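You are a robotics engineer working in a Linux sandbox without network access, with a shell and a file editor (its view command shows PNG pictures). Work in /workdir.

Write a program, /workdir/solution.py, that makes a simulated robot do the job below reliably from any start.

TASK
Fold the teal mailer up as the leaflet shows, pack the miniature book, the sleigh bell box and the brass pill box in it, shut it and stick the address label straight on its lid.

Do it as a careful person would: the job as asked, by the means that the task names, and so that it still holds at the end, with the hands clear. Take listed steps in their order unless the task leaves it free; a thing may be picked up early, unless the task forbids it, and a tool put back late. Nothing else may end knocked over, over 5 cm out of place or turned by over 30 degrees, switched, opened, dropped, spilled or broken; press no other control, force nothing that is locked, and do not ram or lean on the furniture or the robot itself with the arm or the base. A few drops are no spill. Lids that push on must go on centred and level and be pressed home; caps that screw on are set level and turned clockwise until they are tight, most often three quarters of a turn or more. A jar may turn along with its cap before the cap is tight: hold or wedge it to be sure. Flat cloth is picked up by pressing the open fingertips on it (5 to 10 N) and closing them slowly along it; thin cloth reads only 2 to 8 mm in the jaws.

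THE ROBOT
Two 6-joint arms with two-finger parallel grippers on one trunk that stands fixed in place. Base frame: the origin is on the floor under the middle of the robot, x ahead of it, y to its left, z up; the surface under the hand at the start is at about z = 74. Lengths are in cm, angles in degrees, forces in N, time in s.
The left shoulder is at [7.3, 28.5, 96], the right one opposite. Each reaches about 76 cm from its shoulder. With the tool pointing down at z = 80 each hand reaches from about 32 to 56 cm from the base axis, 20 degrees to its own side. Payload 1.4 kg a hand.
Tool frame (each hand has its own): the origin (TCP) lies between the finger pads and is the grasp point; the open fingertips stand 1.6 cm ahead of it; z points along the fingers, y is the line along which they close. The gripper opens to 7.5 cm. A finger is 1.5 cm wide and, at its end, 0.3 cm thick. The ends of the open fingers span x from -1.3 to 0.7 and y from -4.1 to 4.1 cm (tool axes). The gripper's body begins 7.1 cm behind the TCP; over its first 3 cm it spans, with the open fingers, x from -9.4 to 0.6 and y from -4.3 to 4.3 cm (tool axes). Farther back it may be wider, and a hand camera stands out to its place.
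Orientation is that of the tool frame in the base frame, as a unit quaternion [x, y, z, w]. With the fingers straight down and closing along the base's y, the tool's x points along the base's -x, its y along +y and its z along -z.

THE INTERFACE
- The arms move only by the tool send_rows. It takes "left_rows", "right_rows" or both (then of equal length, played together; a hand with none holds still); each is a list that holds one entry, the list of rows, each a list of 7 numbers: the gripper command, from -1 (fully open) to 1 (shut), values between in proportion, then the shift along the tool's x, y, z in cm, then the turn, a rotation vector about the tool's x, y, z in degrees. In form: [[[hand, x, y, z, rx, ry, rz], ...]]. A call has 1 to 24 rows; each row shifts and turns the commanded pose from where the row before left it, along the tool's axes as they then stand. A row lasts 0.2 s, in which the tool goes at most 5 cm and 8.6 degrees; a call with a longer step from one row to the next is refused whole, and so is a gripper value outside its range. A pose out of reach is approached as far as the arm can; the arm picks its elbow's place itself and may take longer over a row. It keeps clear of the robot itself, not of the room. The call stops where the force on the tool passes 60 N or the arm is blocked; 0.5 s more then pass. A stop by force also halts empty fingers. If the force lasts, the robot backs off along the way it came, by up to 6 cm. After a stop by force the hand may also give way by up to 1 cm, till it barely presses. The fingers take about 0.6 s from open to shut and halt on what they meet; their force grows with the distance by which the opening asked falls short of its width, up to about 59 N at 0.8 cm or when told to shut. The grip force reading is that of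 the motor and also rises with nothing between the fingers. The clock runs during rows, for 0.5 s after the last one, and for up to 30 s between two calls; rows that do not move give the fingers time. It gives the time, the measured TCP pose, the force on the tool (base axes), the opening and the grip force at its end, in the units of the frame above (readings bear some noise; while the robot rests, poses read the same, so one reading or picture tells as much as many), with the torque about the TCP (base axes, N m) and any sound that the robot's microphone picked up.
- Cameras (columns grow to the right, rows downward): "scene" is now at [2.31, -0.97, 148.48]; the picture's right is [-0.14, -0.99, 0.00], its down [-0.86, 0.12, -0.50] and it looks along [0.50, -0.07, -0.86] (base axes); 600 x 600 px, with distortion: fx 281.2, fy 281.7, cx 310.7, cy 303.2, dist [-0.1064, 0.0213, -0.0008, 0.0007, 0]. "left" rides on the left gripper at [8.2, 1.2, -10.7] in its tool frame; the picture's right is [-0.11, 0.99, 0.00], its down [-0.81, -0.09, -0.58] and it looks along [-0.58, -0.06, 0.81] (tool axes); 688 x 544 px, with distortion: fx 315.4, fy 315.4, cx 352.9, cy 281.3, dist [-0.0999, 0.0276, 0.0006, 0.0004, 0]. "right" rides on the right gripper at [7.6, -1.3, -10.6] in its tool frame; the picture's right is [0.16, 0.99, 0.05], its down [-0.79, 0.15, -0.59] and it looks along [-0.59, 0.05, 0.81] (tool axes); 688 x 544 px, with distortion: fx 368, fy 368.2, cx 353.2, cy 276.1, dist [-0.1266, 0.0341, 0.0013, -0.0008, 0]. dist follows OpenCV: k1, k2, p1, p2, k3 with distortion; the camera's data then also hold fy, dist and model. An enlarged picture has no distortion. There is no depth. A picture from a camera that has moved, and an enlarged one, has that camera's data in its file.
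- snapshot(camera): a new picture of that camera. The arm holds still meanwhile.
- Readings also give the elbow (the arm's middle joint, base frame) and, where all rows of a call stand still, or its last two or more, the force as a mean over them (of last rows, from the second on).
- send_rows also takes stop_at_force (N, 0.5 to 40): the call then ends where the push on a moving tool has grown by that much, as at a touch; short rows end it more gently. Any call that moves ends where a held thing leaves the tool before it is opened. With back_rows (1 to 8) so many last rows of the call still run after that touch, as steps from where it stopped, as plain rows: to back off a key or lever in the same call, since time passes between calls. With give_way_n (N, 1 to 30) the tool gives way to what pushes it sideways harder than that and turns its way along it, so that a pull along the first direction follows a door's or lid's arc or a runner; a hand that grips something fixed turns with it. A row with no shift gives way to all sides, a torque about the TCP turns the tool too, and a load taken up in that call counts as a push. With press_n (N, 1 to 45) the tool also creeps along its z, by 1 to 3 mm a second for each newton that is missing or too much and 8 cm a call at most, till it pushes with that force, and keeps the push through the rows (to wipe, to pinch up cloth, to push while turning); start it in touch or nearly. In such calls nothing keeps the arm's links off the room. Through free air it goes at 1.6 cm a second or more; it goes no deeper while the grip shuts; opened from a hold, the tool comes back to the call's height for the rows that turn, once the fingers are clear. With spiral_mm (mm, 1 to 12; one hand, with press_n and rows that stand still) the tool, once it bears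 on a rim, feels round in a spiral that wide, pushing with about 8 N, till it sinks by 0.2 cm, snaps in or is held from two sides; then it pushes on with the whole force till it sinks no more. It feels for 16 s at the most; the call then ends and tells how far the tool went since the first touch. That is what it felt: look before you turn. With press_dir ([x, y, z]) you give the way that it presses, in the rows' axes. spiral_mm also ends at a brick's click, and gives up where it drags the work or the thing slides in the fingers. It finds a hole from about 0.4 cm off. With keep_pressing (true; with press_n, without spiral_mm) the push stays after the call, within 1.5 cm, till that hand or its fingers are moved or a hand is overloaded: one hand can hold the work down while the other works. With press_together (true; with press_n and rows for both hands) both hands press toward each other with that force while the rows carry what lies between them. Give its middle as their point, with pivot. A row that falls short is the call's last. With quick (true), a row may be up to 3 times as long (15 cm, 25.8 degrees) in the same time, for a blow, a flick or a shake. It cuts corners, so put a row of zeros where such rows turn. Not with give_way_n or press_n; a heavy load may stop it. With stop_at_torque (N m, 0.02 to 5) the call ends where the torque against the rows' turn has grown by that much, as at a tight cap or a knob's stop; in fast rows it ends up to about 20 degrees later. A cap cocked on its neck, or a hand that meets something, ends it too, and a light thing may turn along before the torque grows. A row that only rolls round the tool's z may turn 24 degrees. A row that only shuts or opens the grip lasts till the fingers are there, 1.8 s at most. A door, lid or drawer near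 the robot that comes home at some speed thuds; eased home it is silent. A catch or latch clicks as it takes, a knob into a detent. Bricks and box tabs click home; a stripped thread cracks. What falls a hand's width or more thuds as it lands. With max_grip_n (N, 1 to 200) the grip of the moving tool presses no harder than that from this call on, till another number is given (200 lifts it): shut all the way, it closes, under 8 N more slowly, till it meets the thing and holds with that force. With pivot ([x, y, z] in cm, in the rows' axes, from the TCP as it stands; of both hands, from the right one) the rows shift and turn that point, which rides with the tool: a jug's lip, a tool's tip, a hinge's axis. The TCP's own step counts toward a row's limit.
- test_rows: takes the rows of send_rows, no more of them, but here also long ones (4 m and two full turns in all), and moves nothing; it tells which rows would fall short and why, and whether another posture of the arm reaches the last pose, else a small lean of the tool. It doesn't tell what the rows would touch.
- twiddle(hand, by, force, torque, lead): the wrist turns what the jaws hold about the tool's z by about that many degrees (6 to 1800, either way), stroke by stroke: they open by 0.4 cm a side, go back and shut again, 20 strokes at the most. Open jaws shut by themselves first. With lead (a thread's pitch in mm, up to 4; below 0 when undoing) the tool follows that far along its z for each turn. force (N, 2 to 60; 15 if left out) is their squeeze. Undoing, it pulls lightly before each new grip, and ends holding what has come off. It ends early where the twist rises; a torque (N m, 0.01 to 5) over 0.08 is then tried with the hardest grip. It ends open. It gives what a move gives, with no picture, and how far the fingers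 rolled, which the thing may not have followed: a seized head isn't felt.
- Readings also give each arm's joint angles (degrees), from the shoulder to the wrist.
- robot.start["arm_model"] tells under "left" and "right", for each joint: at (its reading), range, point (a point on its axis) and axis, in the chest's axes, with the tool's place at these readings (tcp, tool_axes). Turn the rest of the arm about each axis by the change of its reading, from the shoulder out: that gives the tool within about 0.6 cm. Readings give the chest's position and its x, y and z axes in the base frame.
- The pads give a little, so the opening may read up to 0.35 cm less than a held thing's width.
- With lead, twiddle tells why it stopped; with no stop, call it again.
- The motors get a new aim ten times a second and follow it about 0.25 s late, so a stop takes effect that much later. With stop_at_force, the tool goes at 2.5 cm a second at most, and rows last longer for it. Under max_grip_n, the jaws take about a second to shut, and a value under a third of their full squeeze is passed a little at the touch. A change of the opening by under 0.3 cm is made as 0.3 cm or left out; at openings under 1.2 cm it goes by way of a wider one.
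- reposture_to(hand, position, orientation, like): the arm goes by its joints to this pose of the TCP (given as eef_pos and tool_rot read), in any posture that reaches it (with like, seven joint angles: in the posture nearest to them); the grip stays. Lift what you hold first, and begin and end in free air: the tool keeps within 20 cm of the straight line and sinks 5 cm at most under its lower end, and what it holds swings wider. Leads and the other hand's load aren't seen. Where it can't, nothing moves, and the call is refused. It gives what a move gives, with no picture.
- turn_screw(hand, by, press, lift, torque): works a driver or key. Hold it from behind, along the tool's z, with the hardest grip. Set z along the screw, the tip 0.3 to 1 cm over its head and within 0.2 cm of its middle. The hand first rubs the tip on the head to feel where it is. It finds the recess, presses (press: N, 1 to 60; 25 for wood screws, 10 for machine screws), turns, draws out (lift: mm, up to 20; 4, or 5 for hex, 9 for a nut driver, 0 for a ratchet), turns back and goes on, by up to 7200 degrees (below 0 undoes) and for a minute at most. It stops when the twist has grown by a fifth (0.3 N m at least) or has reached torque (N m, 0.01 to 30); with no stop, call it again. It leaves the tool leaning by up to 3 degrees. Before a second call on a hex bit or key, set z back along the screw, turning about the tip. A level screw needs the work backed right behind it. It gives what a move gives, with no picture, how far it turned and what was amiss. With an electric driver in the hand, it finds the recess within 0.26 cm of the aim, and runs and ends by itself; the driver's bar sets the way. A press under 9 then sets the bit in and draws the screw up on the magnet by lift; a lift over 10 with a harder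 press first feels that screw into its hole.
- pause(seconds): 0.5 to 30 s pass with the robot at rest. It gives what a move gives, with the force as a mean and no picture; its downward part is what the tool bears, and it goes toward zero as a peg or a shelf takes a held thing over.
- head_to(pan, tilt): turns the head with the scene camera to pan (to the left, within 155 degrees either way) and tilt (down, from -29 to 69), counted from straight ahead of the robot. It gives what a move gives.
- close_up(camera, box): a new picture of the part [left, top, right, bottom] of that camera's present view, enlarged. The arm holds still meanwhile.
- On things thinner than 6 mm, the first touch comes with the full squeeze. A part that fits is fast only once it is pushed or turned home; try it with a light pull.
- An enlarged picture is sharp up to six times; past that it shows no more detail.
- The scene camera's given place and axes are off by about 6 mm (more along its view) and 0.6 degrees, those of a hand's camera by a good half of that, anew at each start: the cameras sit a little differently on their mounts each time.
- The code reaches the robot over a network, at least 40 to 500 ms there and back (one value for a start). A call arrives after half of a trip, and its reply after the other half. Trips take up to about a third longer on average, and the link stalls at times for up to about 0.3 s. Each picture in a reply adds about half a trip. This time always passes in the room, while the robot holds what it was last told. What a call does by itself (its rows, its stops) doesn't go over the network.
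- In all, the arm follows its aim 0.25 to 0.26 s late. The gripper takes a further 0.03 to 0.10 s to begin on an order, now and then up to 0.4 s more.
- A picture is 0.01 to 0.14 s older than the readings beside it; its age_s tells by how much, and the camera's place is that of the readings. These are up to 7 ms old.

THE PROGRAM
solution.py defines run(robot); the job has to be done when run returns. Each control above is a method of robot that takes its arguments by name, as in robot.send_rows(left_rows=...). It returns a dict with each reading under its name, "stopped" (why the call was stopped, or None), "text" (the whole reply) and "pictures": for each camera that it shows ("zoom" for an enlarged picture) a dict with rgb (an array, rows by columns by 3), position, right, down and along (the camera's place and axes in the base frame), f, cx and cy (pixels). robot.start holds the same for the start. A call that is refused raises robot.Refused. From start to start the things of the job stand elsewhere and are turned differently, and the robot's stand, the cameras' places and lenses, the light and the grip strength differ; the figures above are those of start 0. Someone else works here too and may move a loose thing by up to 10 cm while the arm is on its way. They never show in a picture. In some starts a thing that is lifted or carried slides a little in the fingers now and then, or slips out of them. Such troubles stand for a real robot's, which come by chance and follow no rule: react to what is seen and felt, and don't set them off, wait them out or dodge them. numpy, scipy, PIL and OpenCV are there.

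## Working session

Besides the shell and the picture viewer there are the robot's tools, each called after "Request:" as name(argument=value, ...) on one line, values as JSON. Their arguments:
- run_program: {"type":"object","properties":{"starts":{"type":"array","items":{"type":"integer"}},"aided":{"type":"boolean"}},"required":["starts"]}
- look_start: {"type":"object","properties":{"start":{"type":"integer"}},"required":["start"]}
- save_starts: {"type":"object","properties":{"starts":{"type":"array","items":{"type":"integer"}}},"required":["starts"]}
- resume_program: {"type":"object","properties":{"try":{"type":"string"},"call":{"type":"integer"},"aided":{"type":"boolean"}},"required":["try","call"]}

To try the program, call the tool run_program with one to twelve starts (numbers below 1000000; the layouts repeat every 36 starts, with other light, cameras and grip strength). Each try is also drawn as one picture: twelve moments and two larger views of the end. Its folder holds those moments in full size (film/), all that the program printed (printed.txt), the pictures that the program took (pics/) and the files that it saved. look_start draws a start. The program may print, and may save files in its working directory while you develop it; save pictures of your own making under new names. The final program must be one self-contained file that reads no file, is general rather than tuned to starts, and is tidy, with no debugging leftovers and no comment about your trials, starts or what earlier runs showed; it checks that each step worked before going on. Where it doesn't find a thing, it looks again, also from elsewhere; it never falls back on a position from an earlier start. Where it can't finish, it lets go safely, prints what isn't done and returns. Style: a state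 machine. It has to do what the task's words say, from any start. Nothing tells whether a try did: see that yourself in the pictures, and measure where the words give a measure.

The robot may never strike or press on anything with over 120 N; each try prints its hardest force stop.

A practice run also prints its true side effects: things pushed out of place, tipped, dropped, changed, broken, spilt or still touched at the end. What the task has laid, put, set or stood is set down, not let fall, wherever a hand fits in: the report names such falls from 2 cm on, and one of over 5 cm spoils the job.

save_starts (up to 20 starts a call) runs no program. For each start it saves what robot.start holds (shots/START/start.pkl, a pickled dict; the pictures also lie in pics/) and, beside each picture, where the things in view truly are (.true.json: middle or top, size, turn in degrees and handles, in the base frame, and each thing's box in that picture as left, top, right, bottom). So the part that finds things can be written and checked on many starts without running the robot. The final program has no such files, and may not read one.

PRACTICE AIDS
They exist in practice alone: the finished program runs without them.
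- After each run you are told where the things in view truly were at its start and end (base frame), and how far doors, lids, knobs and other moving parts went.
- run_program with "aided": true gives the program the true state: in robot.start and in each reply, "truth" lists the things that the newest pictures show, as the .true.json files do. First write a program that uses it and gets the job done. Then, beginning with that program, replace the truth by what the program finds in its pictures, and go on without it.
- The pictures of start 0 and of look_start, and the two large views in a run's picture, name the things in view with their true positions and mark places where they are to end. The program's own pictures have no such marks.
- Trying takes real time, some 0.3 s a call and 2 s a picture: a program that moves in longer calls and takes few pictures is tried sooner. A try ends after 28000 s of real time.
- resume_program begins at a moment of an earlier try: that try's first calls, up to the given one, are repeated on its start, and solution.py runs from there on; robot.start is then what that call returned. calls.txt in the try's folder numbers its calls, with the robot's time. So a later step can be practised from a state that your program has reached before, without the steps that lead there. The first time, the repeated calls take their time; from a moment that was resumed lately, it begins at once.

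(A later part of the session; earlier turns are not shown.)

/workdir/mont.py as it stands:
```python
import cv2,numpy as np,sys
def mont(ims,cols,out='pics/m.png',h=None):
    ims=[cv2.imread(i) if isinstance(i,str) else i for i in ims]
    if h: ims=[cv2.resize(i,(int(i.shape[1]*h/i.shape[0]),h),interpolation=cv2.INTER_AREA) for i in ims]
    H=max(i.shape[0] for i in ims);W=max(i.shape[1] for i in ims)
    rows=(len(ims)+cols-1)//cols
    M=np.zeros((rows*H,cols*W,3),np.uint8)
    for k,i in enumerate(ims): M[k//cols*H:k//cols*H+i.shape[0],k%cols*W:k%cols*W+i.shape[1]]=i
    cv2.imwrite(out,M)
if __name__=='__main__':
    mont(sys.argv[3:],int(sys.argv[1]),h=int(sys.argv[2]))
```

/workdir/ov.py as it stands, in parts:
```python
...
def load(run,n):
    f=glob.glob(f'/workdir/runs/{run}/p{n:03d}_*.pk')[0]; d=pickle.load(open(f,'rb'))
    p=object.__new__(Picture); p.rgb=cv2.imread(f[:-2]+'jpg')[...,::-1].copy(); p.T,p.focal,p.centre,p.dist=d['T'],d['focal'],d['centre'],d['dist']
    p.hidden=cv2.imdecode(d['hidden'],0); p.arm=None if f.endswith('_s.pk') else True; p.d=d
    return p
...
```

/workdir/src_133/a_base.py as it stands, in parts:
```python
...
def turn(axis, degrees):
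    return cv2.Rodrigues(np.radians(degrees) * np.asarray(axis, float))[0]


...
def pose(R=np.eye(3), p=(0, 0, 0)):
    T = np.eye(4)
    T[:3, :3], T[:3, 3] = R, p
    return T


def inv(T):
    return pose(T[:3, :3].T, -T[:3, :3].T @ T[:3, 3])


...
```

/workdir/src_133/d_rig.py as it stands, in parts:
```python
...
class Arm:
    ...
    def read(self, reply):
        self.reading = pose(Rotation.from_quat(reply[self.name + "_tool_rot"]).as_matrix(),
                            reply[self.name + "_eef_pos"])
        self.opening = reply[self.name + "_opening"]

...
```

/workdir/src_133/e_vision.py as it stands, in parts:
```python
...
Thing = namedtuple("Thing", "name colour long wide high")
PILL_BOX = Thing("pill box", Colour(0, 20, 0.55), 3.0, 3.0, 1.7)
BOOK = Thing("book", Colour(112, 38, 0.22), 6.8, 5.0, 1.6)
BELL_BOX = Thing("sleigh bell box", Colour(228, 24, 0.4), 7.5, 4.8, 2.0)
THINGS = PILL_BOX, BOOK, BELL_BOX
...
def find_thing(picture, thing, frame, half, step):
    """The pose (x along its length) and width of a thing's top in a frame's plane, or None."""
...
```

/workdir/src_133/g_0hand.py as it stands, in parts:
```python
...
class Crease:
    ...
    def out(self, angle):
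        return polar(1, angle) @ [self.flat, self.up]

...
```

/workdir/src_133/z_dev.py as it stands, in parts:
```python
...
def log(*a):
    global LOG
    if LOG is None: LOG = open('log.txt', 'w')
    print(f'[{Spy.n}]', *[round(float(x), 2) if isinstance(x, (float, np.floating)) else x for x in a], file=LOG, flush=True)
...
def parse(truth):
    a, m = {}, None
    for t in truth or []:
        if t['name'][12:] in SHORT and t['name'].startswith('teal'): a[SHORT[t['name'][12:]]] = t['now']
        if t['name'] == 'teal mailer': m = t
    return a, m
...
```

View /workdir/pics/m.png

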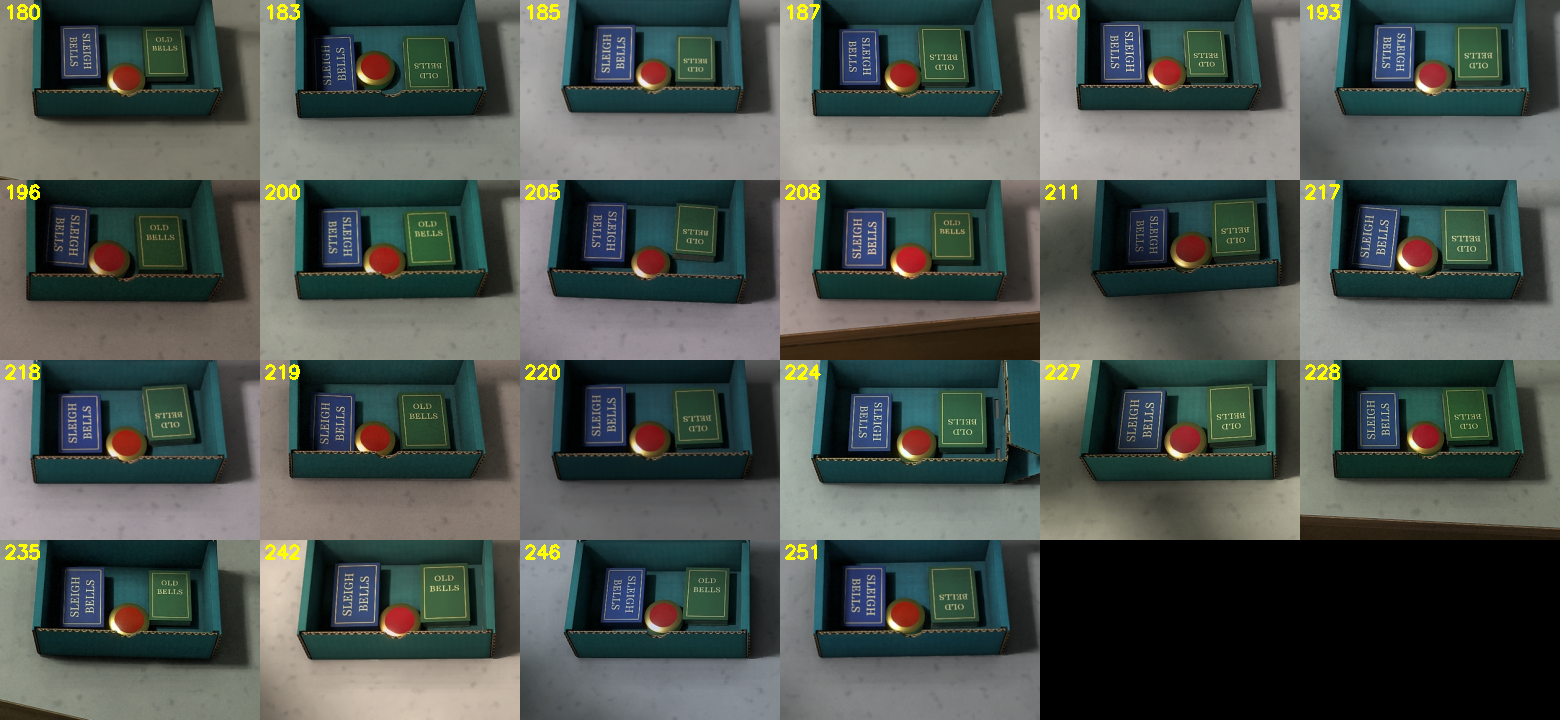

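```bash
cd /workdir; for f in runs/119*/log.txt runs/12[0-6]*/log.txt; do if grep -q "\] at book" $f; then echo -n "$(dirname $f | cut -d/ -f2) "; grep -E "\] at (pill|sleigh|book)|\] set " $f | sed -E 's/^\[[0-9]+\] //; s/sleigh bell box/B/; s/pill box/P/; s/book/K/; s/^set.*\| (\[[^]]*\]).* ([0-9.]+)$/set\1 w\2/' | grep -vE "at . \[ *[0-9]{2}" | uniq | sed -E 's/ +/ /g; s/at //' | tr '\n' ' '; echo; fi; done | cut -c1-230 | head -24; sed -n 335,386p src/e_vision.py; R=runs/133_start217/pics; python3 mont.py 4 380 $R/505_zoom.png $R/525_zoom.png $R/543_zoom.png $R/569_zoom.png
```

```text
119_start0 set[ 0.1 -1.6 0.3] w4.16 P [ 0.15 -2.1 ] set[-4.9 1.2 1.4] w4.37 B [-4.8 0.3] set[5.5 1.2 1.4] w4.76 K [4.87 0.75] 
119_start10 set[ 0.4 -1.8 0.5] w4.41 P [ 0.52 -2.7 ] set[-5.1 1. 0.9] w5.05 B [-4.87 0.45] set[5.2 1.1 1.1] w4.71 K [4.95 0.22] 
119_start11 set[ 0.2 -1.7 0.4] w4.48 P [ 0.6 -2.4] set[-5.3 0.8 0.9] w4.93 B [-4.8 -0.08] set[5.1 1.3 1.6] w5.21 K [4.65 0.15] 
119_start12 set[ 0.3 -1.8 0.5] w4.09 P [ 0.45 -2.25] set[-4.9 0.9 0.9] w4.74 B [-4.87 0. ] set[5. 1.1 1. ] w5.06 K [4.95 0.97] 
119_start13 set[ 0.3 -1.7 0.5] w4.11 P [ 0.6 -2.1] set[-4.6 0.8 0.8] w4.5 B [-4.28 0.15] set[5. 1.2 1. ] w5.25 K [4.58 0.6 ] 
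119_start16 set[ 0.2 -1.9 0.5] w4.49 P [ 0.45 -1.87] set[-5.3 1.2 1.2] w4.87 B [-4.88 0.38] set[5. 1.3 1. ] w5.19 K [4.58 0.3 ] 
119_start2 set[ 0.3 -1.8 0.5] w4.34 P [ 0.3 -2.18] set[-5. 0.8 0.9] w4.68 B [-4.8 0.08] set[5. 1.9 1.7] w5.08 K [4.83 1.63] 
119_start25 set[ 0.1 -1.8 0.5] w4.06 P [ 0.15 -2.55] set[-5.1 1.2 1.3] w4.63 B [-4.95 0.52] set[4.5 1.6 1.3] w4.63 K [4.35 1.35] 
119_start26 set[ 0.3 -1.8 0.4] w4.39 P [ 0.52 -2.18] set[-6. 1.7 2.3] w4.97 B [-5.27 0.59] set[5.1 1.4 1.7] w5.35 K [4.8 1.28] 
119_start7 set[ 0.1 -1.9 0.4] w4.04 P [ 0.15 -2.18] set[-4.7 0.8 0.8] w4.54 B [-4.73 0. ] set[4.9 1.2 1.2] w5.31 K [4.5 0.3] 
119_start9 set[ 0.2 -1.5 0.5] w4.3 P [ 0.23 -2.03] set[-5. 1. 0.9] w4.35 B [-4.73 0.22] set[5.1 1.2 1.1] w5.3 K [4.5 0.9] 
123_start12 set[ 0.2 -1.9 0.5] w4.09 P [ 0.3 -2.1] set[-5. 1. 0.9] w4.74 B [-4.88 0.07] set[5.1 1.2 1.1] w5.06 K [4.8 0.6] 
123_start133 set[ 0.3 -1.7 0.7] w4.06 P [ 0.38 -2.4 ] set[-5. 1.3 1.5] w4.66 B [-4.95 0.6 ] set[5.3 0.9 1.3] w4.66 K [4.73 0.52] 
123_start137 set[ 0.3 -1.6 0.4] w4.0 P [ 0.52 -2.33] set[-4.9 1.5 1.2] w4.99 B [-4.8 0.45] set[4.7 1.7 1.4] w5.19 K [4.57 0.52] 
123_start138 set[ 0.2 -1.8 0.6] w4.3 P [ 0.52 -1.27] set[-5.2 1. 1.7] w4.76 B [-5.02 0.9 ] set[4.9 1.2 1.3] w4.99 K [4.73 0.9 ] 
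123_start147 set[-0.1 -1.8 0.5] w4.35 P [ 0.23 -2.4 ] set[-5.3 1.3 1. ] w4.78 B [-4.88 -0.15] set[4.8 1.2 1.1] w5.2 K [4.72 0.22] 
123_start150 set[ 0. -1.5 1. ] w4.55 P [ 0.15 -1.88] set[-5.1 1. 1.3] w4.44 B [-4.95 0.07] set[5.1 1.3 1.3] w5.13 K [4.8 0.75] 
123_start158 set[ 0.1 -1.4 0.4] w4.06 P [ 0.67 -1.12] set[-5.4 0.9 1. ] w5.07 B [-4.43 0.3 ] set[4.7 1.5 1.2] w5.19 K [4.43 0.9 ] 
123_start161 set[ 0.1 -1.7 0.4] w4.12 P [ 0.3 -1.8] set[-4.8 0.8 1. ] w4.65 B [-4.73 0.15] set[5.3 0.8 1.1] w4.62 K [ 4.5 -0.08] 
123_start165 set[ 0.5 -1.9 0.5] w4.27 P [ 0.45 -2.33] set[-5.2 1.2 1.2] w4.66 B [-4.88 0.75] set[5.2 1.3 1. ] w5.13 K [4.88 0.3 ] 
123_start179 set[-0.1 -1.4 0.6] w4.18 P [ 0.08 -1.58] set[-5.1 1.2 1. ] w4.83 B [-4.87 0.07] set[5. 1.2 1.3] w5.2 K [4.35 0.07] 
123_start33 set[ 0.1 -1.5 0.5] w4.17 P [ 0.52 -2.55] set[-4.9 1.6 0.9] w4.93 B [-4.8 0.15] set[4.9 1.5 0.8] w4.69 K [4.8 0.38] 
126_start133 set[ 0.3 -1.8 0.4] w4.06 P [ 0.45 -2.55] set[-5. 1. 1.5] w4.66 B [-4.87 0.37] set[4.9 0.8 1. ] w4.67 K [4.65 0.6 ] 
126_start137 set[ 0.1 -1.6 0.6] w3.97 P [ 0.52 -2.1 ] set[-5.6 1.9 2.1] w4.96 B [-5.25 0.45] set[4.6 1.6 1.6] w5.19 K [4.65 0.23] 


Colour = namedtuple("Colour", "hue hue_range saturation")
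BROWN = Colour(33, 16, 0.3)
# A thing to pack: the colour and size of the patch on its top, and its height.
Thing = namedtuple("Thing", "name colour long wide high")
PILL_BOX = Thing("pill box", Colour(0, 20, 0.55), 3.0, 3.0, 1.7)
BOOK = Thing("book", Colour(112, 38, 0.22), 6.8, 5.0, 1.6)
BELL_BOX = Thing("sleigh bell box", Colour(228, 24, 0.4), 7.5, 4.8, 2.0)
THINGS = PILL_BOX, BOOK, BELL_BOX


def coloured(picture, colour):
    """The pixels that have a colour, once the cast of the picture's grey parts is taken out."""
    image = cv2.GaussianBlur(picture.rgb.astype(np.float32), (0, 0), 0.7) + 1
    grey = image[(image.min(2) > 0.65 * image.max(2)) & (image.min(2) > 45)]
    image *= np.median(grey.mean(1, keepdims=True) / grey, axis=0) if len(grey) else 1
    hue, saturation, value = cv2.cvtColor(image, cv2.COLOR_RGB2HSV).transpose(2, 0, 1)
    return np.uint8((np.abs((hue - colour.hue + 180) % 360 - 180) < colour.hue_range)
                    & (saturation > colour.saturation) & (saturation * value > 12))


def find_thing(picture, thing, frame, half, step):
    """The pose (x along its length) and width of a thing's top in a frame's plane, or None."""
    grid, mask, seen = plan_view(picture, coloured(picture, thing.colour), frame, half, step)
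    mask = cv2.morphologyEx(mask * seen, cv2.MORPH_CLOSE, np.ones((round(0.8 / step) * 2 + 1,) * 2))
    mask = cv2.morphologyEx(mask, cv2.MORPH_OPEN, np.ones((round(0.5 / step) * 2 + 1,) * 2))
    best, least = None, 0.8
    for outline in cv2.findContours(mask, cv2.RETR_EXTERNAL, cv2.CHAIN_APPROX_SIMPLE)[0]:
        middle, sides, yaw = cv2.minAreaRect(np.float32(outline[:, 0, ::-1] - len(grid) // 2) * step)
        misfit = np.abs(np.log((np.sort(sides) + step) / [thing.wide, thing.long])).sum()
        if misfit < least:
            top = frame @ pose(turn(Z, yaw + 90 * (sides[1] > sides[0])), (*middle, 0))
            best, least = (top, min(sides) + step), misfit
    return best


def find_tray(picture, near):
    """The pose and the corners of the tray, which is darker than the table, near a place."""
    blue = np.log(picture.rgb[..., 2] + 20.0)
    dark = np.clip(np.percentile(plan_view(picture, blue, near, 15, 0.5)[1], 75) - blue, 0, 0.5)
    found = [(*match_sketch(picture, dark, [(1.0, tray), (0.7, tray * [0.84, 0.9, 0] + 0.6 * Z)],
                            near, 4, 0.3, range(0, 180, 5)), tray) for tray in (0.94 * TRAY, TRAY, 1.07 * TRAY)]
    T, _, tray = max(found, key=lambda match: match[1])
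    return T, tray * [1, 1, 2]


def find_carton(picture, near):
    """The pose of the open brown carton, and how well it matches."""
    brown = coloured(picture, BROWN)
    rough, _ = match_sketch(picture, brown, [(1.0, CARTON)], near, 24, 0.6, range(0, 180, 15))
    return match_sketch(picture, brown, [(1.0, CARTON)], rough, 4, 0.3, range(0, 180, 5))
```

View /workdir/pics/m.png

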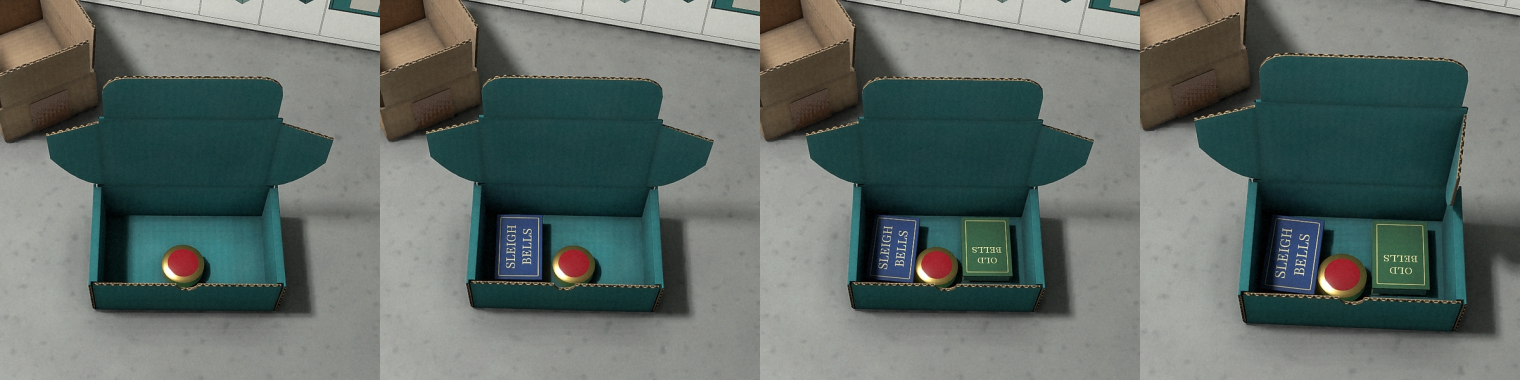

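```bash
cd /workdir; sed -n 1,25p ov.py | cut -c1-220; cat > t.py <<'E'
from ov import *
import re,glob,os
for f in sorted(glob.glob('runs/11[89]*/log.txt')+glob.glob('runs/12[0-6]*/log.txt')):
    t=open(f).read(); m=re.findall(r'\[(\d+)\] at book \[ *\d\.',t)
    if not m: continue
    d=os.path.dirname(f); n=int(m[-1])
    k=pickle.load(open(f'{d}/p{n:03d}_s.pk','rb'))
    p=object.__new__(Picture); p.rgb=cv2.imread(f'{d}/p{n:03d}_s.jpg')[...,::-1].copy(); p.T,p.focal,p.centre,p.dist=k['T'],k['focal'],k['centre'],k['dist']; p.hidden=cv2.imdecode(k['hidden'],0); p.arm=None
    M=k['M'][0]; a,mt=parse(k['truth']); out=[]
    for th in (BELL_BOX,PILL_BOX,BOOK):
        r=find_thing(p,th,M@pose(p=(0,0,th.high+.5)),10,.15)
        if not r: out.append('none'); continue
        L=inv(M)@r[0]; c=abs(L[0,3])+np.abs(L[0,:2])@(th.long/2,r[1]/2)
        tt=[x for x in k['truth'] if th.name in x['name']][-1:]
        s=''
        if tt and mt:
            x=tt[0]; Mt=pose(turn(Z,mt['yaw']),(*mt['centre'][:2],0)); Lt=inv(Mt)@pose(turn(Z,x['yaw']),(*x['centre'][:2],0))
            s=f"(true {Lt[0,3]:.1f} {abs(Lt[0,3])+np.abs(Lt[0,:2])@np.array(x['size'][:2])/2:.1f})"
        out.append(f'{L[0,3]:.1f} {c:.1f} {s}')
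    w=re.findall(r'teal above [\d.]+ (.*) @',t)
    print(d[5:],*out,w[-1:] ,sep=' | ')
E
python3 t.py
```

```text
import sys,pickle,runpy,glob,numpy as np,cv2
S=runpy.run_path('/workdir/solution.py'); globals().update({k:v for k,v in S.items() if not k.startswith('__')})
def load(run,n):
    f=glob.glob(f'/workdir/runs/{run}/p{n:03d}_*.pk')[0]; d=pickle.load(open(f,'rb'))
    p=object.__new__(Picture); p.rgb=cv2.imread(f[:-2]+'jpg')[...,::-1].copy(); p.T,p.focal,p.centre,p.dist=d['T'],d['focal'],d['centre'],d['dist']
    p.hidden=cv2.imdecode(d['hidden'],0); p.arm=None if f.endswith('_s.pk') else True; p.d=d
    return p
def mailer_of(p,true=False):
    m=Mailer(p.d['M'][0]); m.angles=dict(p.d['M'][1])
    if true: m.angles.update(parse(p.d['truth'])[0])
    return m
def draw(p,m,reach=.25,gamma=.6):
    im=np.uint8(255*(p.rgb[...,::-1]/255.)**gamma).copy()
    pts,_,px,nr=visible_rim(p,m.places())
    if len(pts):
        miss,found=find_edges(p,px,nr,in_pixels(p,pts,reach))
        for q,f in zip(px,found): cv2.circle(im,tuple(np.int32(q.round())),1,(0,255,255) if f else (0,0,255),-1)
    return im
def show(*ims,h=520):
    cv2.imwrite('/workdir/pics/m.png',np.hstack([cv2.resize(i,(round(i.shape[1]*h/i.shape[0]),h)) for i in ims]))
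118_start1 | -5.2 7.9 (true -5.2 7.8) | -0.3 1.9 (true -0.3 3.2) | 4.6 7.7 (true 4.9 7.7) | ['lid=92 tuck=88 Wl=95 Wr=93']
118_start12 | -4.8 7.3 (true -4.8 7.3) | 0.0 1.4 (true -0.0 2.7) | 4.8 7.7 (true 5.0 7.6) | ['lid=92 tuck=88 Wl=94 Wr=94']
118_start19 | -5.0 7.6 (true -5.0 7.5) | 0.5 2.0 (true 0.4 3.1) | 4.9 7.7 (true 5.1 7.6) | ['lid=91 tuck=88 Wl=92 Wr=95']
118_start2 | -4.8 7.3 (true -4.9 7.4) | 0.2 1.7 (true 0.2 3.3) | 4.7 7.4 (true 4.7 7.5) | ['lid=92 tuck=88 Wr=93']
118_start20 | -5.0 7.6 (true -5.2 7.7) | -0.4 2.0 (true -0.4 3.0) | 4.7 7.6 (true 4.9 7.6) | ['lid=92 tuck=88 Wl=95 Wr=93']
118_start26 | -4.9 7.6 (true -4.9 7.5) | 0.2 1.7 (true 0.2 2.6) | 4.9 7.7 (true 5.0 7.8) | ['lid=92 tuck=88 Wl=95 Wr=94']
118_start28 | -4.9 7.4 (true -5.1 7.6) | -0.3 1.9 (true -0.3 2.7) | 4.7 7.6 (true 5.1 7.4) | ['lid=92 tuck=88 Wl=92 Wr=92']
118_start31 | -4.8 7.3 (true -5.0 7.3) | -0.2 1.9 (true -0.3 2.9) | 4.6 7.6 (true 4.9 7.6) | ['lid=92 tuck=88 Wl=93 Wr=95']
118_start33 | -4.7 7.3 (true -4.8 7.3) | 0.1 1.6 (true 0.2 2.4) | 4.8 7.6 (true 5.2 7.6) | ['lid=91 tuck=88 Wl=93 Wr=94']
118_start34 | -4.8 7.1 (true -4.9 7.1) | 0.5 2.0 (true 0.4 3.2) | 5.2 8.2 (true 5.5 8.2) | ['lid=92 tuck=88 Wl=93 Wr=93']
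118_start4 | -4.8 7.3 (true -4.9 7.3) | -0.2 1.7 (true -0.3 2.8) | 5.1 7.7 (true 5.0 7.6) | ['lid=92 tuck=88 Wl=94 Wr=94']
118_start5 | -4.8 7.4 (true -5.0 7.5) | 0.1 1.6 (true -0.1 2.2) | 4.8 7.6 (true 5.0 7.3) | ['lid=92 tuck=88 Wl=91 Wr=93']
119_start0 | -4.8 7.1 (true -4.8 7.1) | 0.1 1.6 (true 0.1 3.0) | 4.9 7.9 (true 5.4 7.8) | ['lid=92 tuck=88 Wl=90 Wr=91']
119_start10 | -4.9 7.6 (true -4.9 7.6) | 0.5 2.0 (true 0.6 3.6) | 5.0 7.6 (true 5.1 7.4) | ['lid=92 tuck=88 Wl=94 Wr=93']
119_start11 | -4.9 7.6 (true -5.0 7.6) | 0.0 1.5 (true -0.1 3.2) | 4.7 7.6 (true 4.9 7.6) | ['lid=92 tuck=88 Wl=96 Wr=94']
119_start12 | -4.8 7.3 (true -4.8 7.2) | 0.5 1.9 (true 0.5 3.2) | 4.9 7.7 (true 5.1 7.7) | ['lid=92 tuck=88 Wl=94 Wr=92']
119_start13 | -4.4 6.8 (true -4.4 6.8) | 0.0 1.4 (true -0.1 2.3) | 4.6 7.4 (true 4.9 7.6) | ['lid=92 tuck=88 Wl=92 Wr=92']
119_start16 | -5.0 7.4 (true -5.1 7.6) | -0.3 1.9 (true -0.4 2.8) | 4.6 7.6 (true 5.0 7.6) | ['lid=92 tuck=88 Wl=93 Wr=94']
119_start2 | -5.0 7.6 (true -5.1 7.6) | 0.1 1.6 (true 0.0 3.1) | 4.8 7.8 (true 5.0 7.5) | ['lid=92 tuck=88 Wl=93 Wr=95']
119_start25 | -4.9 7.4 (true -5.0 7.5) | 0.1 1.6 (true 0.1 2.7) | 4.4 6.8 (true 4.4 6.8) | ['lid=92 tuck=88 Wl=94 Wr=96']
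119_start26 | -5.5 8.4 (true -5.5 8.3) | 0.1 1.6 (true 0.1 2.5) | 4.8 7.7 (true 5.0 7.7) | ['lid=92 tuck=88 Wl=94 Wr=92']
119_start7 | -4.7 7.1 (true -4.7 7.0) | 0.0 1.4 (true 0.1 2.5) | 4.5 7.4 (true 4.8 7.6) | ['lid=92 tuck=88 Wl=139 Wr=97']
119_start9 | -4.7 7.1 (true -5.0 7.3) | -0.4 1.9 (true -0.6 3.5) | 4.5 7.6 (true 4.8 7.4) | ['lid=92 tuck=88 Wl=92 Wr=96']
123_start12 | -4.9 7.4 (true -4.9 7.4) | 0.3 1.8 (true 0.3 3.0) | 4.8 7.6 (true 4.9 7.5) | ['lid=92 tuck=88 Wl=94 Wr=92']
123_start133 | -5.0 7.6 (true -5.0 7.5) | 0.3 1.7 (true 0.4 3.3) | 4.7 7.3 (true 5.1 7.5) | ['lid=92 tuck=88 Wl=94 Wr=95']
123_start137 | -5.0 7.6 (true -4.9 7.5) | 0.1 1.4 (true 0.2 3.0) | 4.6 7.4 (true 4.8 7.5) | ['lid=92 tuck=88 Wl=92 Wr=94']
123_start138 | -5.1 7.6 (true -5.3 7.7) | 0.1 1.6 (true 0.1 2.3) | 5.0 7.6 (true 5.0 7.6) | ['lid=92 tuck=88 Wl=94 Wr=92']
123_start147 | -5.0 7.6 (true -5.0 7.5) | -0.1 1.7 (true -0.1 2.9) | 4.6 7.4 (true 4.8 7.4) | ['lid=92 tuck=88 Wl=93 Wr=95']
123_start150 | -5.1 7.4 (true -5.1 7.4) | -0.1 1.7 (true -0.0 2.7) | 4.8 7.7 (true 5.1 7.7) | ['lid=91 tuck=88 Wl=95 Wr=94']
123_start158 | -4.9 8.0 (true -4.9 7.9) | -0.5 2.0 (true -0.5 3.4) | 4.4 7.6 (true 5.1 7.7) | ['lid=92 tuck=88 Wl=94 Wr=92']
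123_start161 | -4.8 7.3 (true -4.8 7.1) | -0.3 1.7 (true -0.3 3.2) | 4.5 7.4 (true 5.0 7.4) | ['lid=92 tuck=88 Wl=93 Wr=93']
123_start165 | -5.0 7.4 (true -5.1 7.6) | 0.3 1.8 (true 0.2 3.2) | 4.9 7.7 (true 4.9 7.5) | ['lid=92 tuck=88 Wl=93 Wr=94']
123_start179 | -5.0 7.6 (true -5.1 7.6) | -0.5 2.0 (true -0.6 2.9) | 4.3 7.4 (true 4.8 7.4) | ['lid=92 tuck=88 Wl=94 Wr=94']
123_start33 | -4.8 7.4 (true -4.9 7.5) | 0.4 1.7 (true 0.3 2.6) | 4.8 7.4 (true 5.1 7.5) | ['lid=92 tuck=88 Wl=94 Wr=96']
126_start133 | -4.8 7.3 (true -5.0 7.4) | 0.3 1.8 (true 0.2 3.2) | 4.7 7.3 (true 4.9 7.3) | ['lid=92 tuck=88 Wl=95 Wr=94']
126_start137 | -5.3 7.9 (true -5.4 7.9) | 0.2 1.7 (true 0.3 3.2) | 4.7 7.4 (true 4.9 7.5) | ['lid=91 tuck=88 Wl=93 Wr=92']
126_start161 | -4.7 7.1 (true -4.8 7.1) | 0.0 1.4 (true -0.0 3.0) | 4.5 7.3 (true 5.0 7.4) | ['lid=92 tuck=88 Wl=93 Wr=93']
126_start171 | -4.7 7.0 (true -4.6 6.8) | -0.2 1.6 (true -0.2 2.5) | 4.5 7.4 (true 5.0 7.5) | ['lid=92 tuck=88 Wl=94 Wr=94']
126_start37 | -5.4 8.3 (true -5.6 8.5) | -0.8 2.3 (true -0.9 4.0) | 4.4 7.6 (true 4.7 7.4) | ['lid=92 tuck=88 Wl=89 Wr=94']
126_start38 | -5.0 7.4 (true -5.1 7.6) | 0.2 1.7 (true 0.1 3.2) | 4.8 7.4 (true 4.8 7.5) | ['lid=92 tuck=88 Wl=93 Wr=95']
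126_start40 | -4.6 7.4 (true -4.7 7.3) | -0.2 1.7 (true -0.3 2.9) | 4.6 7.6 (true 5.0 7.6) | ['lid=91 tuck=88 Wl=95 Wr=91']
126_start44 | -4.5 6.8 (true -4.6 6.9) | 0.3 1.8 (true 0.2 3.2) | 4.7 7.6 (true 4.9 7.5) | ['lid=92 tuck=88 Tl=81 Il=98 Wl=94 Wr=93']
126_start55 | -4.8 7.4 (true -4.9 7.5) | 0.3 1.9 (true 0.2 2.7) | 4.9 7.6 (true 4.9 7.4) | ['lid=92 tuck=88 Wl=93 Wr=94']
126_start56 | -5.1 7.6 (true -5.1 7.6) | -0.1 1.7 (true -0.1 2.9) | 4.7 7.6 (true 4.9 7.5) | ['lid=91 tuck=88 Wl=93 Wr=93']
126_start66 | -4.7 7.1 (true -4.7 7.1) | 0.2 1.7 (true 0.1 2.5) | 4.8 7.7 (true 5.0 7.8) | ['lid=92 tuck=88 Wl=92 Wr=91']
126_start67 | -5.0 7.4 (true -5.2 7.6) | 0.0 1.6 (true -0.1 2.6) | 4.7 7.9 (true 5.1 7.8) | ['lid=91 tuck=88 Wl=91 Wr=95']
```

```bash
cd /workdir; awk '/STATE fold the left wing/{p=1} /teal above/{print; p=0} p' runs/119_start7/log.txt | grep -E "Wl=|STATE" | sed -E 's/ +/ /g' | cut -c1-140 | tail -24
```

```text
[662] LOOK [42.7 -6.6] -92.2 lid=0 Wl=101 371/476 | true Wr=97 @41.8,-7.2,-92
[663] STATE fold the tuck flap 
[666] LOOK [42.7 -6.6] -92.2 363/478 | true Wl=101 Wr=97 @41.8,-7.2,-92
[678] bent lid=-4 tuck=87 Wl=101 Wr=97 @42.2,-7.6,-92 | [ 3. 5.5 17.8] [-0.6 3.8 0. ] 0.23
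[682] LOOK [43.1 -7. ] -92.5 tuck=53 369/551 | true tuck=49 Wl=101 Wr=97 @42.2,-7.6,-92
[683] STATE lower the lid 
[687] lowered lid=66 tuck=49 Wl=101 Wr=97 @42.2,-7.6,-92 | [-5.9 -2.3 10.3] [-0.2 -1.2 -2.4] 0.0
[690] LOOK [43.1 -7. ] -92.5 lid=32 345/474 | true lid=35 tuck=49 Wl=100 Wr=97 @42.2,-7.6,-92
[691] STATE shut the lid 
[696] steer [-0.5 -0.1 -0.5] lid=60 tuck=59 Wl=100 Wr=97 @42.2,-7.6,-92 | [-4.4 -4.9 11. ] [ 0.6 0.8 -1.1] 5.24
[698] steer [-0.5 -0.2 -0.4] lid=60 tuck=67 Wl=100 Wr=97 @42.2,-7.6,-92 | [-4.2 -4.7 10.8] [ 0.4 1.7 -1.2] 4.94
[700] steer [-0.5 -0.2 -0.4] lid=59 tuck=78 Wl=100 Wr=97 @42.2,-7.6,-92 | [-4.3 -4.4 10.6] [ 0.4 2.8 -1.3] 4.67
[702] steer [-0.2 -0.2 -0.1] lid=58 tuck=91 Wl=100 Wr=97 @42.2,-7.6,-92 | [-4.3 -3.8 10.7] [-0.2 4.5 -2.3] 4.37
[704] steer [ 0.3 -0.3 0.2] lid=56 tuck=108 Wl=100 Wr=97 @42.2,-7.6,-92 | [-4.3 -2.9 10.9] [-0.1 4.2 -1.5] 4.08
[706] steer [ 0.4 -0.3 0.4] lid=56 tuck=111 Wl=100 Wr=97 @42.2,-7.6,-92 | [-4.3 -2.9 10.8] [-0.3 3.2 -1.8] 4.08
[708] steer [ 0.5 -0.1 0.6] lid=58 tuck=112 Wl=100 Wr=97 @42.2,-7.6,-92 | [-4.4 -3.3 10. ] [-1.1 3.4 -2.3] 4.09
[710] steer [ 0.4 -0.1 0.5] lid=64 tuck=111 Wl=100 Wr=97 @42.2,-7.6,-92 | [-4.4 -3.7 8.9] [-1.3 2.5 -2.5] 4.09
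[712] steer [0.1 0. 0.1] lid=70 tuck=106 Wl=102 Wr=97 @42.2,-7.6,-92 | [-4.5 -4.2 7.9] [-1. 1.8 -2.9] 4.09
[714] steer [0.4 0.1 0.4] lid=73 tuck=100 Wl=104 Wr=97 @42.2,-7.6,-92 | [-4.6 -4.4 7.8] [ 0.3 -2.6 -2.8] 3.99
[716] steer [-0. -0. -0.] lid=77 tuck=99 Wl=113 Wr=97 @42.2,-7.6,-92 | [-4.5 -5.4 7.1] [ 0.8 -2.8 -2.6] 4.63
[718] steer [ 0.1 -0.1 0.2] lid=81 tuck=97 Wl=124 Wr=97 @42.2,-7.6,-92 | [-4.4 -5.9 7.1] [-0.3 -2.8 -4.7] 4.95
[720] steer [ 0.2 -0. 1.4] lid=81 tuck=97 Wl=124 Wr=97 @42.2,-7.6,-93 | [-4.5 -5.9 7.2] [ -4.2 -0.6 -14.2] 4.94
[722] shut lid=83 tuck=95 Wl=127 Wr=97 @42.2,-7.6,-93 | [-4.4 -5.7 7. ] [ -5. 2.5 -19.4] 4.9
[801] teal above 0.0 lid=92 tuck=88 Wl=139 Wr=97 @42.2,5.2,-99
```

```bash
cd /workdir; cat > t.py <<'E'
from ov import *
import re,glob,os
for f in sorted(glob.glob('runs/11[89]*/log.txt')+glob.glob('runs/12[0-6]*/log.txt')):
    t=open(f).read(); m=re.findall(r'\[(\d+)\] STATE fold the tuck',t)
    if not m: continue
    d=os.path.dirname(f)
    try: p=load(d[5:],int(m[0])+1)
    except Exception: continue
    k=p.d; M=k['M'][0]; a,mt=parse(k['truth']); out=[]; worst=9
    for th,s in ((BELL_BOX,-1),(BOOK,1)):
        r=find_thing(p,th,M@pose(p=(0,0,th.high+.5)),10,.15)
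        if not r: out.append('none'); worst=-9; continue
        L=inv(M)@r[0]; c=abs(L[0,3])+np.abs(L[0,:2])@(th.long/2,r[1]/2)
        w=k['M'][1]['wing',s]; gap=8.45-5.33*np.sin(np.radians(w-90))-c; worst=min(worst,gap)
        out.append(f"{c:.1f} wing {w:.0f}/{a.get(('wing',s),0):.0f} gap {gap:.1f}")
    w=re.findall(r'teal above [\d.]+ (.*) @',t)
    if worst<.35: print(d[5:],*out,w[-1:] ,sep=' | ')
print([(x['name'],x['size']) for x in k['truth'] if 'size' in x and ('box' in x['name'] or 'book' in x['name'])])
E
python3 t.py; grep -E "STATE|TROUBLE" runs/119_start7/log.txt | sed -n '24,36p' | cut -c1-150; python3 mont.py 3 380 $(ls runs/119_start7/p*_s.jpg | awk -F'[p_]' '$3>=560 && $3<=682' | sed -n '1p;12p;$p')
```

```text
118_start1 | 7.7 wing 96/0 gap 0.2 | 7.7 wing 93/93 gap 0.4 | ['lid=92 tuck=88 Wl=95 Wr=93']
118_start19 | 7.4 wing 93/0 gap 0.8 | 7.7 wing 95/95 gap 0.2 | ['lid=91 tuck=88 Wl=92 Wr=95']
118_start26 | 7.6 wing 95/95 gap 0.4 | 7.7 wing 94/0 gap 0.3 | ['lid=92 tuck=88 Wl=95 Wr=94']
118_start31 | 7.3 wing 94/93 gap 0.8 | 7.7 wing 96/0 gap 0.2 | ['lid=92 tuck=88 Wl=93 Wr=95']
118_start34 | 7.1 wing 94/0 gap 1.0 | 8.2 wing 93/93 gap -0.0 | ['lid=92 tuck=88 Wl=93 Wr=93']
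118_start4 | 7.3 wing 95/0 gap 0.7 | 7.7 wing 94/94 gap 0.3 | ['lid=92 tuck=88 Wl=94 Wr=94']
119_start10 | 8.9 wing 94/0 gap -0.9 | 7.6 wing 94/93 gap 0.5 | ['lid=92 tuck=88 Wl=94 Wr=93']
119_start11 | 7.6 wing 96/96 gap 0.3 | 7.6 wing 95/0 gap 0.4 | ['lid=92 tuck=88 Wl=96 Wr=94']
119_start26 | 8.4 wing 95/95 gap -0.4 | 7.7 wing 93/0 gap 0.5 | ['lid=92 tuck=88 Wl=94 Wr=92']
119_start7 | 7.3 wing 101/0 gap 0.1 | 7.4 wing 97/97 gap 0.4 | ['lid=92 tuck=88 Wl=139 Wr=97']
119_start9 | 7.1 wing 93/92 gap 1.1 | 7.7 wing 97/0 gap 0.1 | ['lid=92 tuck=88 Wl=92 Wr=96']
123_start150 | 7.4 wing 95/95 gap 0.6 | 7.7 wing 95/0 gap 0.3 | ['lid=91 tuck=88 Wl=95 Wr=94']
123_start158 | 8.1 wing 95/94 gap -0.1 | 7.6 wing 93/0 gap 0.6 | ['lid=92 tuck=88 Wl=94 Wr=92']
126_start137 | 7.9 wing 94/0 gap 0.2 | 7.4 wing 93/93 gap 0.7 | ['lid=91 tuck=88 Wl=93 Wr=92']
126_start37 | 8.4 wing 93/0 gap -0.3 | 7.6 wing 94/94 gap 0.5 | ['lid=92 tuck=88 Wl=89 Wr=94']
126_start67 | 7.4 wing 92/91 gap 0.8 | 7.9 wing 96/0 gap 0.1 | ['lid=91 tuck=88 Wl=91 Wr=95']
[('miniature book', [5.4, 7.3, 1.7]), ('sleigh bell box', [7.3, 4.7, 1.9]), ('brass pill box', [4.7, 4.7, 1.7])]
[374] STATE roll the right side over 1
[428] STATE set the left ears again 
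[449] STATE make room for the left side 
[459] STATE bend the left side up 
[476] STATE roll the left side over 
[510] STATE make room for packing 
[520] STATE pack the pill box 
[547] STATE pack the sleigh bell box 
[570] STATE pack the book 
[584] TROUBLE ['pack:1797', 'pick:1761'] the book is not in the fingers
[588] STATE pack the book 1
[611] STATE make room for the lid 
[613] STATE fold the right wing 
```

View /workdir/pics/m.png

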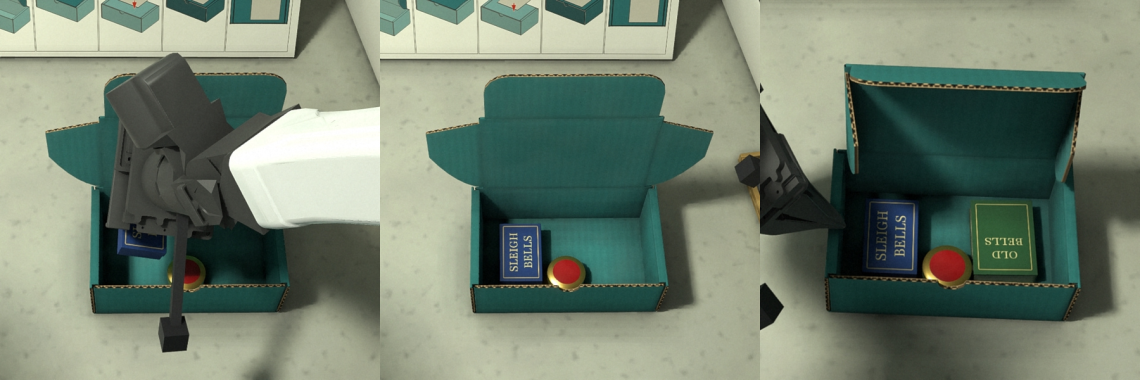

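```bash
cd /workdir; grep -h -A3 "def pin_wall" runs/119_start7/solution.py | tail -1; awk '/STATE fold the tuck/{p=1} /STATE lower/{p=0} p' runs/119_start7/log.txt | grep -E "pin|sight" | sed -E 's/ +/ /g' | cut -c1-140; for f in runs/12[36]*/log.txt; do awk '/STATE fold the tuck/{p=1} /STATE lower/{p=0} p' $f | grep pinned | head -1 | sed -E 's/ +/ /g; s/.*pinned \| (\[[^]]*\]).*/\1/' | tr '\n' ' '; done; echo; for f in runs/12[36]*/log.txt; do grep -E "\] shut .*lid" $f | sed -E 's/.*shut (.*) @.*/\1/; s/tuck=[0-9]+ //' | tr '\n' ';'; done
```

```text
            self.pin(self.arms[s], (9.3 * s, -2, HIGH + CARD), sided(s, 35, -19, 61))
[668] sight left 376 307 [ 0.06 -0.02 0.14] [0.01 0. 0.02]
[670] pin before 8 | [-8.8 -1.6 7.3] [ 1.5 0.6 -2.9] 0.0
[671] pin before 26.0 | [-9. -1.5 7. ] [ 1.8 0.6 -10.9] 0.0
[672] pinned | [-9.3 -2.1 6.1] [ 0.2 0.1 -26.6] 0.0
[-9.7 -2.5 5.6] [-9.6 -2.7 5.5] [-9.5 -2.3 5.3] [-9.4 -2.7 5.4] [-9.8 -2.7 5.2] [-9.4 -2.5 5.7] [-9.3 -2.8 5.6] [-9.5 -2.8 5.2] [-9.7 -3. 5.4] [-9.4 -2.6 5.4] [-9.3 -2.7 5.2] [-9.7 -2.7 5.5] [-9.8 -2.5 5.3] [-9.6 -2.8 5.2] [-9.6 -2.3 5.2] [-9.6 -2.8 5.3] [-9.7 -2.6 5.4] [-9.4 -2.3 5.4] [-9.2 -2.8 5.4] [-9.5 -2.9 5.3] [-9.5 -2.7 4.9] [-9.4 -2.9 5.5] [-9.6 -2.5 5.7] 
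lid=91 Wl=95;lid=92 Wl=94 Wr=95;lid=92 Wl=92;lid=91 Wl=94;lid=92 Wl=93;lid=92 Wl=95;lid=92 Wl=94;lid=92 Wl=93;lid=92 Wl=93;lid=84 Wl=94 Wr=94;lid=92 Wl=94;lid=92 Wl=95;lid=92 Wl=93;lid=92 Wl=93 Wr=94;lid=92 Wl=94;lid=92 Wl=90;lid=92 Wl=93 Wr=95;lid=91 Wl=96;lid=92 Tl=81 Il=98 Wl=94 Wr=93;lid=92 Wl=93;lid=92 Wl=94;lid=92 Wl=92 Wr=91;lid=92 Wl=91;
```

```bash
cd /workdir; python3 - <<'E'
import re,glob
for f in sorted(glob.glob('runs/12[2-6]*/log.txt')):
    t=open(f).read()
    for blk in re.findall(r'squeezed.*?clicks \d',t,re.S):
        L=re.findall(r'(leaned|palm) (.*?) @.*\| \[(.*?)\] \[(.*?)\] (.*)',blk)
        n=len(L)//2
        fz=[-float(x[3].split()[2]) for x in L if x[0]=='palm']; y=[float(x[2].split()[1]) for x in L if x[0]=='leaned']; z=[float(x[2].split()[2]) for x in L if x[0]=='palm']
        tr=[(re.findall(r'T[rl]=(\d+)',x[1]) or ['85'])[0] for x in L if x[0]=='palm']
        if n>2 or max(fz)>35 or min(y)<2.3: print(f[5:-8],n,'fz',[round(v) for v in fz],'y',min(y),'z',min(z),max(z),','.join(tr),blk[-1],re.findall(r'@\S+',blk)[-1])
        else: print(n,end=' ')
E
```

```text
122_start12 4 fz [30, 30, 29, 28] y 2.7 z -0.2 -0.0 71,69,74,85 2 @42.7,-2.6,-88
1 122_start138 8 fz [23, 22, 23, 23, 23, 23, 23, 23] y 2.6 z -0.7 -0.4 80,85,85,85,85,85,85,85 0 @43.0,16.0,-90
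122_start138 8 fz [23, 22, 23, 22, 23, 22, 22, 22] y 2.7 z -0.8 -0.5 85,85,85,85,85,85,85,85 0 @42.9,15.8,-90
122_start138 8 fz [23, 22, 23, 23, 24, 23, 23, 23] y 2.7 z -0.8 -0.3 85,85,85,85,85,85,85,85 0 @42.8,15.3,-91
122_start138 8 fz [24, 23, 24, 23, 24, 23, 23, 23] y 2.7 z -0.7 -0.2 85,85,85,85,85,85,85,85 0 @42.6,14.8,-91
122_start138 8 fz [23, 23, 23, 23, 23, 23, 23, 23] y 2.8 z -0.7 -0.5 85,85,85,85,85,85,85,85 0 @43.0,14.8,-90
122_start138 8 fz [23, 23, 23, 23, 24, 23, 23, 23] y 2.6 z -0.9 -0.5 85,85,85,85,85,85,85,85 0 @42.9,14.4,-89
1 2 1 1 1 122_start7 2 fz [35, 31] y 2.6 z 0.3 0.5 71,85 2 @39.3,-0.9,-91
123_start12 3 fz [36, 33, 30] y 1.7 z -0.2 0.0 70,69,85 2 @42.4,-2.7,-91
2 1 2 1 1 123_start138 8 fz [34, 24, 24, 24, 24, 24, 24, 24] y 2.1 z -0.5 1.0 70,71,70,70,70,70,71,71 0 @44.1,12.7,-85
1 123_start138 8 fz [35, 31, 30, 30, 30, 30, 29, 29] y 2.0 z 0.0 0.2 82,82,82,82,82,82,82,82 0 @42.5,1.6,-88
2 1 2 1 1 1 2 2 2 123_start165 2 fz [7, 27] y 1.9 z -0.0 1.1 77,85 2 @41.6,-11.7,-91
123_start179 1 fz [33] y 2.1 z 0.4 0.4 85 2 @40.8,4.8,-87
123_start179 3 fz [34, 31, 29] y 2.2 z 0.1 0.3 70,69,85 2 @40.1,-2.4,-91
1 1 1 2 126_start133 1 fz [31] y 2.1 z 0.2 0.2 85 2 @39.3,-8.1,-90
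1 1 2 1 1 2 126_start37 3 fz [34, 33, 30] y 2.2 z 0.1 0.3 71,70,85 2 @42.5,-0.3,-90
126_start37 1 fz [30] y 2.1 z 0.1 0.1 80 2 @40.6,-11.4,-90
126_start38 8 fz [34, 34, 33, 34, 33, 32, 33, 33] y 2.5 z 0.1 0.5 72,85,85,85,85,85,85,85 0 @40.3,-3.2,-89
2 1 1 1 1 2 1 1 1 126_start66 3 fz [24, 23, 23] y 2.5 z -0.7 -0.6 70,79,85 2 @43.9,14.4,-91
1 1 126_start67 2 fz [36, 35] y 2.9 z 0.5 0.6 78,83 2 @39.4,3.6,-90
```

```bash
cd /workdir; awk '/STATE roll the right/{p=1} /STATE set the left/{p=0} p' runs/126_start38/log.txt | sed -E 's/ +/ /g' | cut -c1-170 | sed -n '8,24p;30,60p' | cut -c1-150 | head -44; echo; awk '/STATE roll the left/{p=1} /STATE make room for packing/{p=0} p' runs/123_start138/log.txt | grep -E "TEXT|STATE|clicks|side|squeezed" | sed -E 's/ +/ /g' | cut -c1-170 | head
```

```text
[322] tipshift [0.03 0.02 0.33] [-0.12 -0.05 0.04]
[322] LOOK [40.8 -3.7] -88.8 front=86 back=87 FEl=90 BEl=90 553/657 | true @40.2,-3.3,-89
[327] rolling Or=80 Tr=46 Ir=70 BEr=107 Wr=4 @40.2,-3.3,-89 | [ 9. -0.2 5.5] [-0.7 -2.2 -0.2] 3.61
[328] LOOK [40.8 -3.7] -88.8 Or=81 287/332 | true Or=80 Tr=46 Ir=70 BEr=107 Wr=4 @40.2,-3.3,-89
[330] 135 Tr=28 FEr=106 BEr=122 @40.2,-3.3,-89 | [ 8.2 -0.3 5.4] [ -3.4 3.6 -11.1] 3.2
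[332] low Tr=74 Ir=83 @40.2,-3.3,-89 | [ 8.4 -0.7 0.6] [ 0.5 -0.6 0.1] 3.52
[334] squeezed Tr=70 Ir=110 @40.2,-3.3,-89 | [ 9.6 -0.7 0.7] [ 1.2 -0.6 1.6] 0.9
[337] TEXT ['stopped in row 6 (right hand): the held thing left the tool; the commanded pose is now the measured one']
[339] leaned 0.88 Tr=71 Ir=109 @40.3,-3.2,-89 | [9.6 2.7 1.5] [-0.1 -0.9 1. ] 0.85
[341] palm [ 9.9 -4.3 6.2] Tr=72 Ir=109 @40.3,-3.2,-89 | [10. 2. 0.3] [ -0.7 14.7 -34.3] 0.85
[344] leaned 0.88 Tr=69 Ir=110 @40.3,-3.2,-89 | [9.6 2.8 1.3] [ -1.4 9.9 -15.9] 1.01
[346] palm [ 9.9 -4.4 6.2] @40.3,-3.2,-89 | [10. 2. 0.3] [ -0.8 14.2 -33.9] 0.99
[349] leaned 0.95 @40.3,-3.2,-89 | [9.6 3.1 1.7] [-0.7 1.2 -1.5] 1.01
[351] palm [10. -4.4 6.1] @40.3,-3.2,-89 | [10.1 2. 0.1] [ -0.7 13.1 -32.8] 1.06
[354] leaned 0.8 @40.3,-3.2,-89 | [9.8 2.5 1. ] [ -1.3 11. -20.3] 1.08
[356] palm [10. -4.4 6.1] @40.3,-3.2,-89 | [10.1 1.9 0.1] [ -0.6 13.9 -33.5] 1.08
[359] leaned 0.8 @40.3,-3.2,-89 | [9.6 2.9 1.6] [-0.5 1.7 -1.5] 0.9
[374] leaned 0.7 @40.3,-3.2,-89 | [9.7 2.7 1. ] [ -1.2 8.5 -14.2] 0.9
[376] palm [10. -4.4 6.1] @40.3,-3.2,-89 | [10. 1.9 0.1] [ -0.6 13.6 -33.1] 0.9
[378] anchor right [ 27.68 -46.63 103.58]
[379] anchored [ 27.54 -46.73 103.62]
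[381] anchor left [ 27.74 47.73 103.49]
[382] anchored [ 27.65 47.83 103.56]
[382] clicks 0
[383] LOOK [40.9 -3.7] -88.5 Or=90 421/511 | true @40.3,-3.2,-89
[383] side (0, 6.0, 6.0) -15.05

[530] STATE roll the left side over 
[550] squeezed Tl=63 Il=117 Tr=82 Ir=98 @42.5,1.7,-88 | [-9.3 -0.7 0.6] [-1.6 -0.7 2.2] 0.87
[582] TEXT ['stopped in row 11 (left hand): the held thing left the tool; the commanded pose is now the measured one']
[599] clicks 0
[600] side (6, 0, 0) -15.4
```

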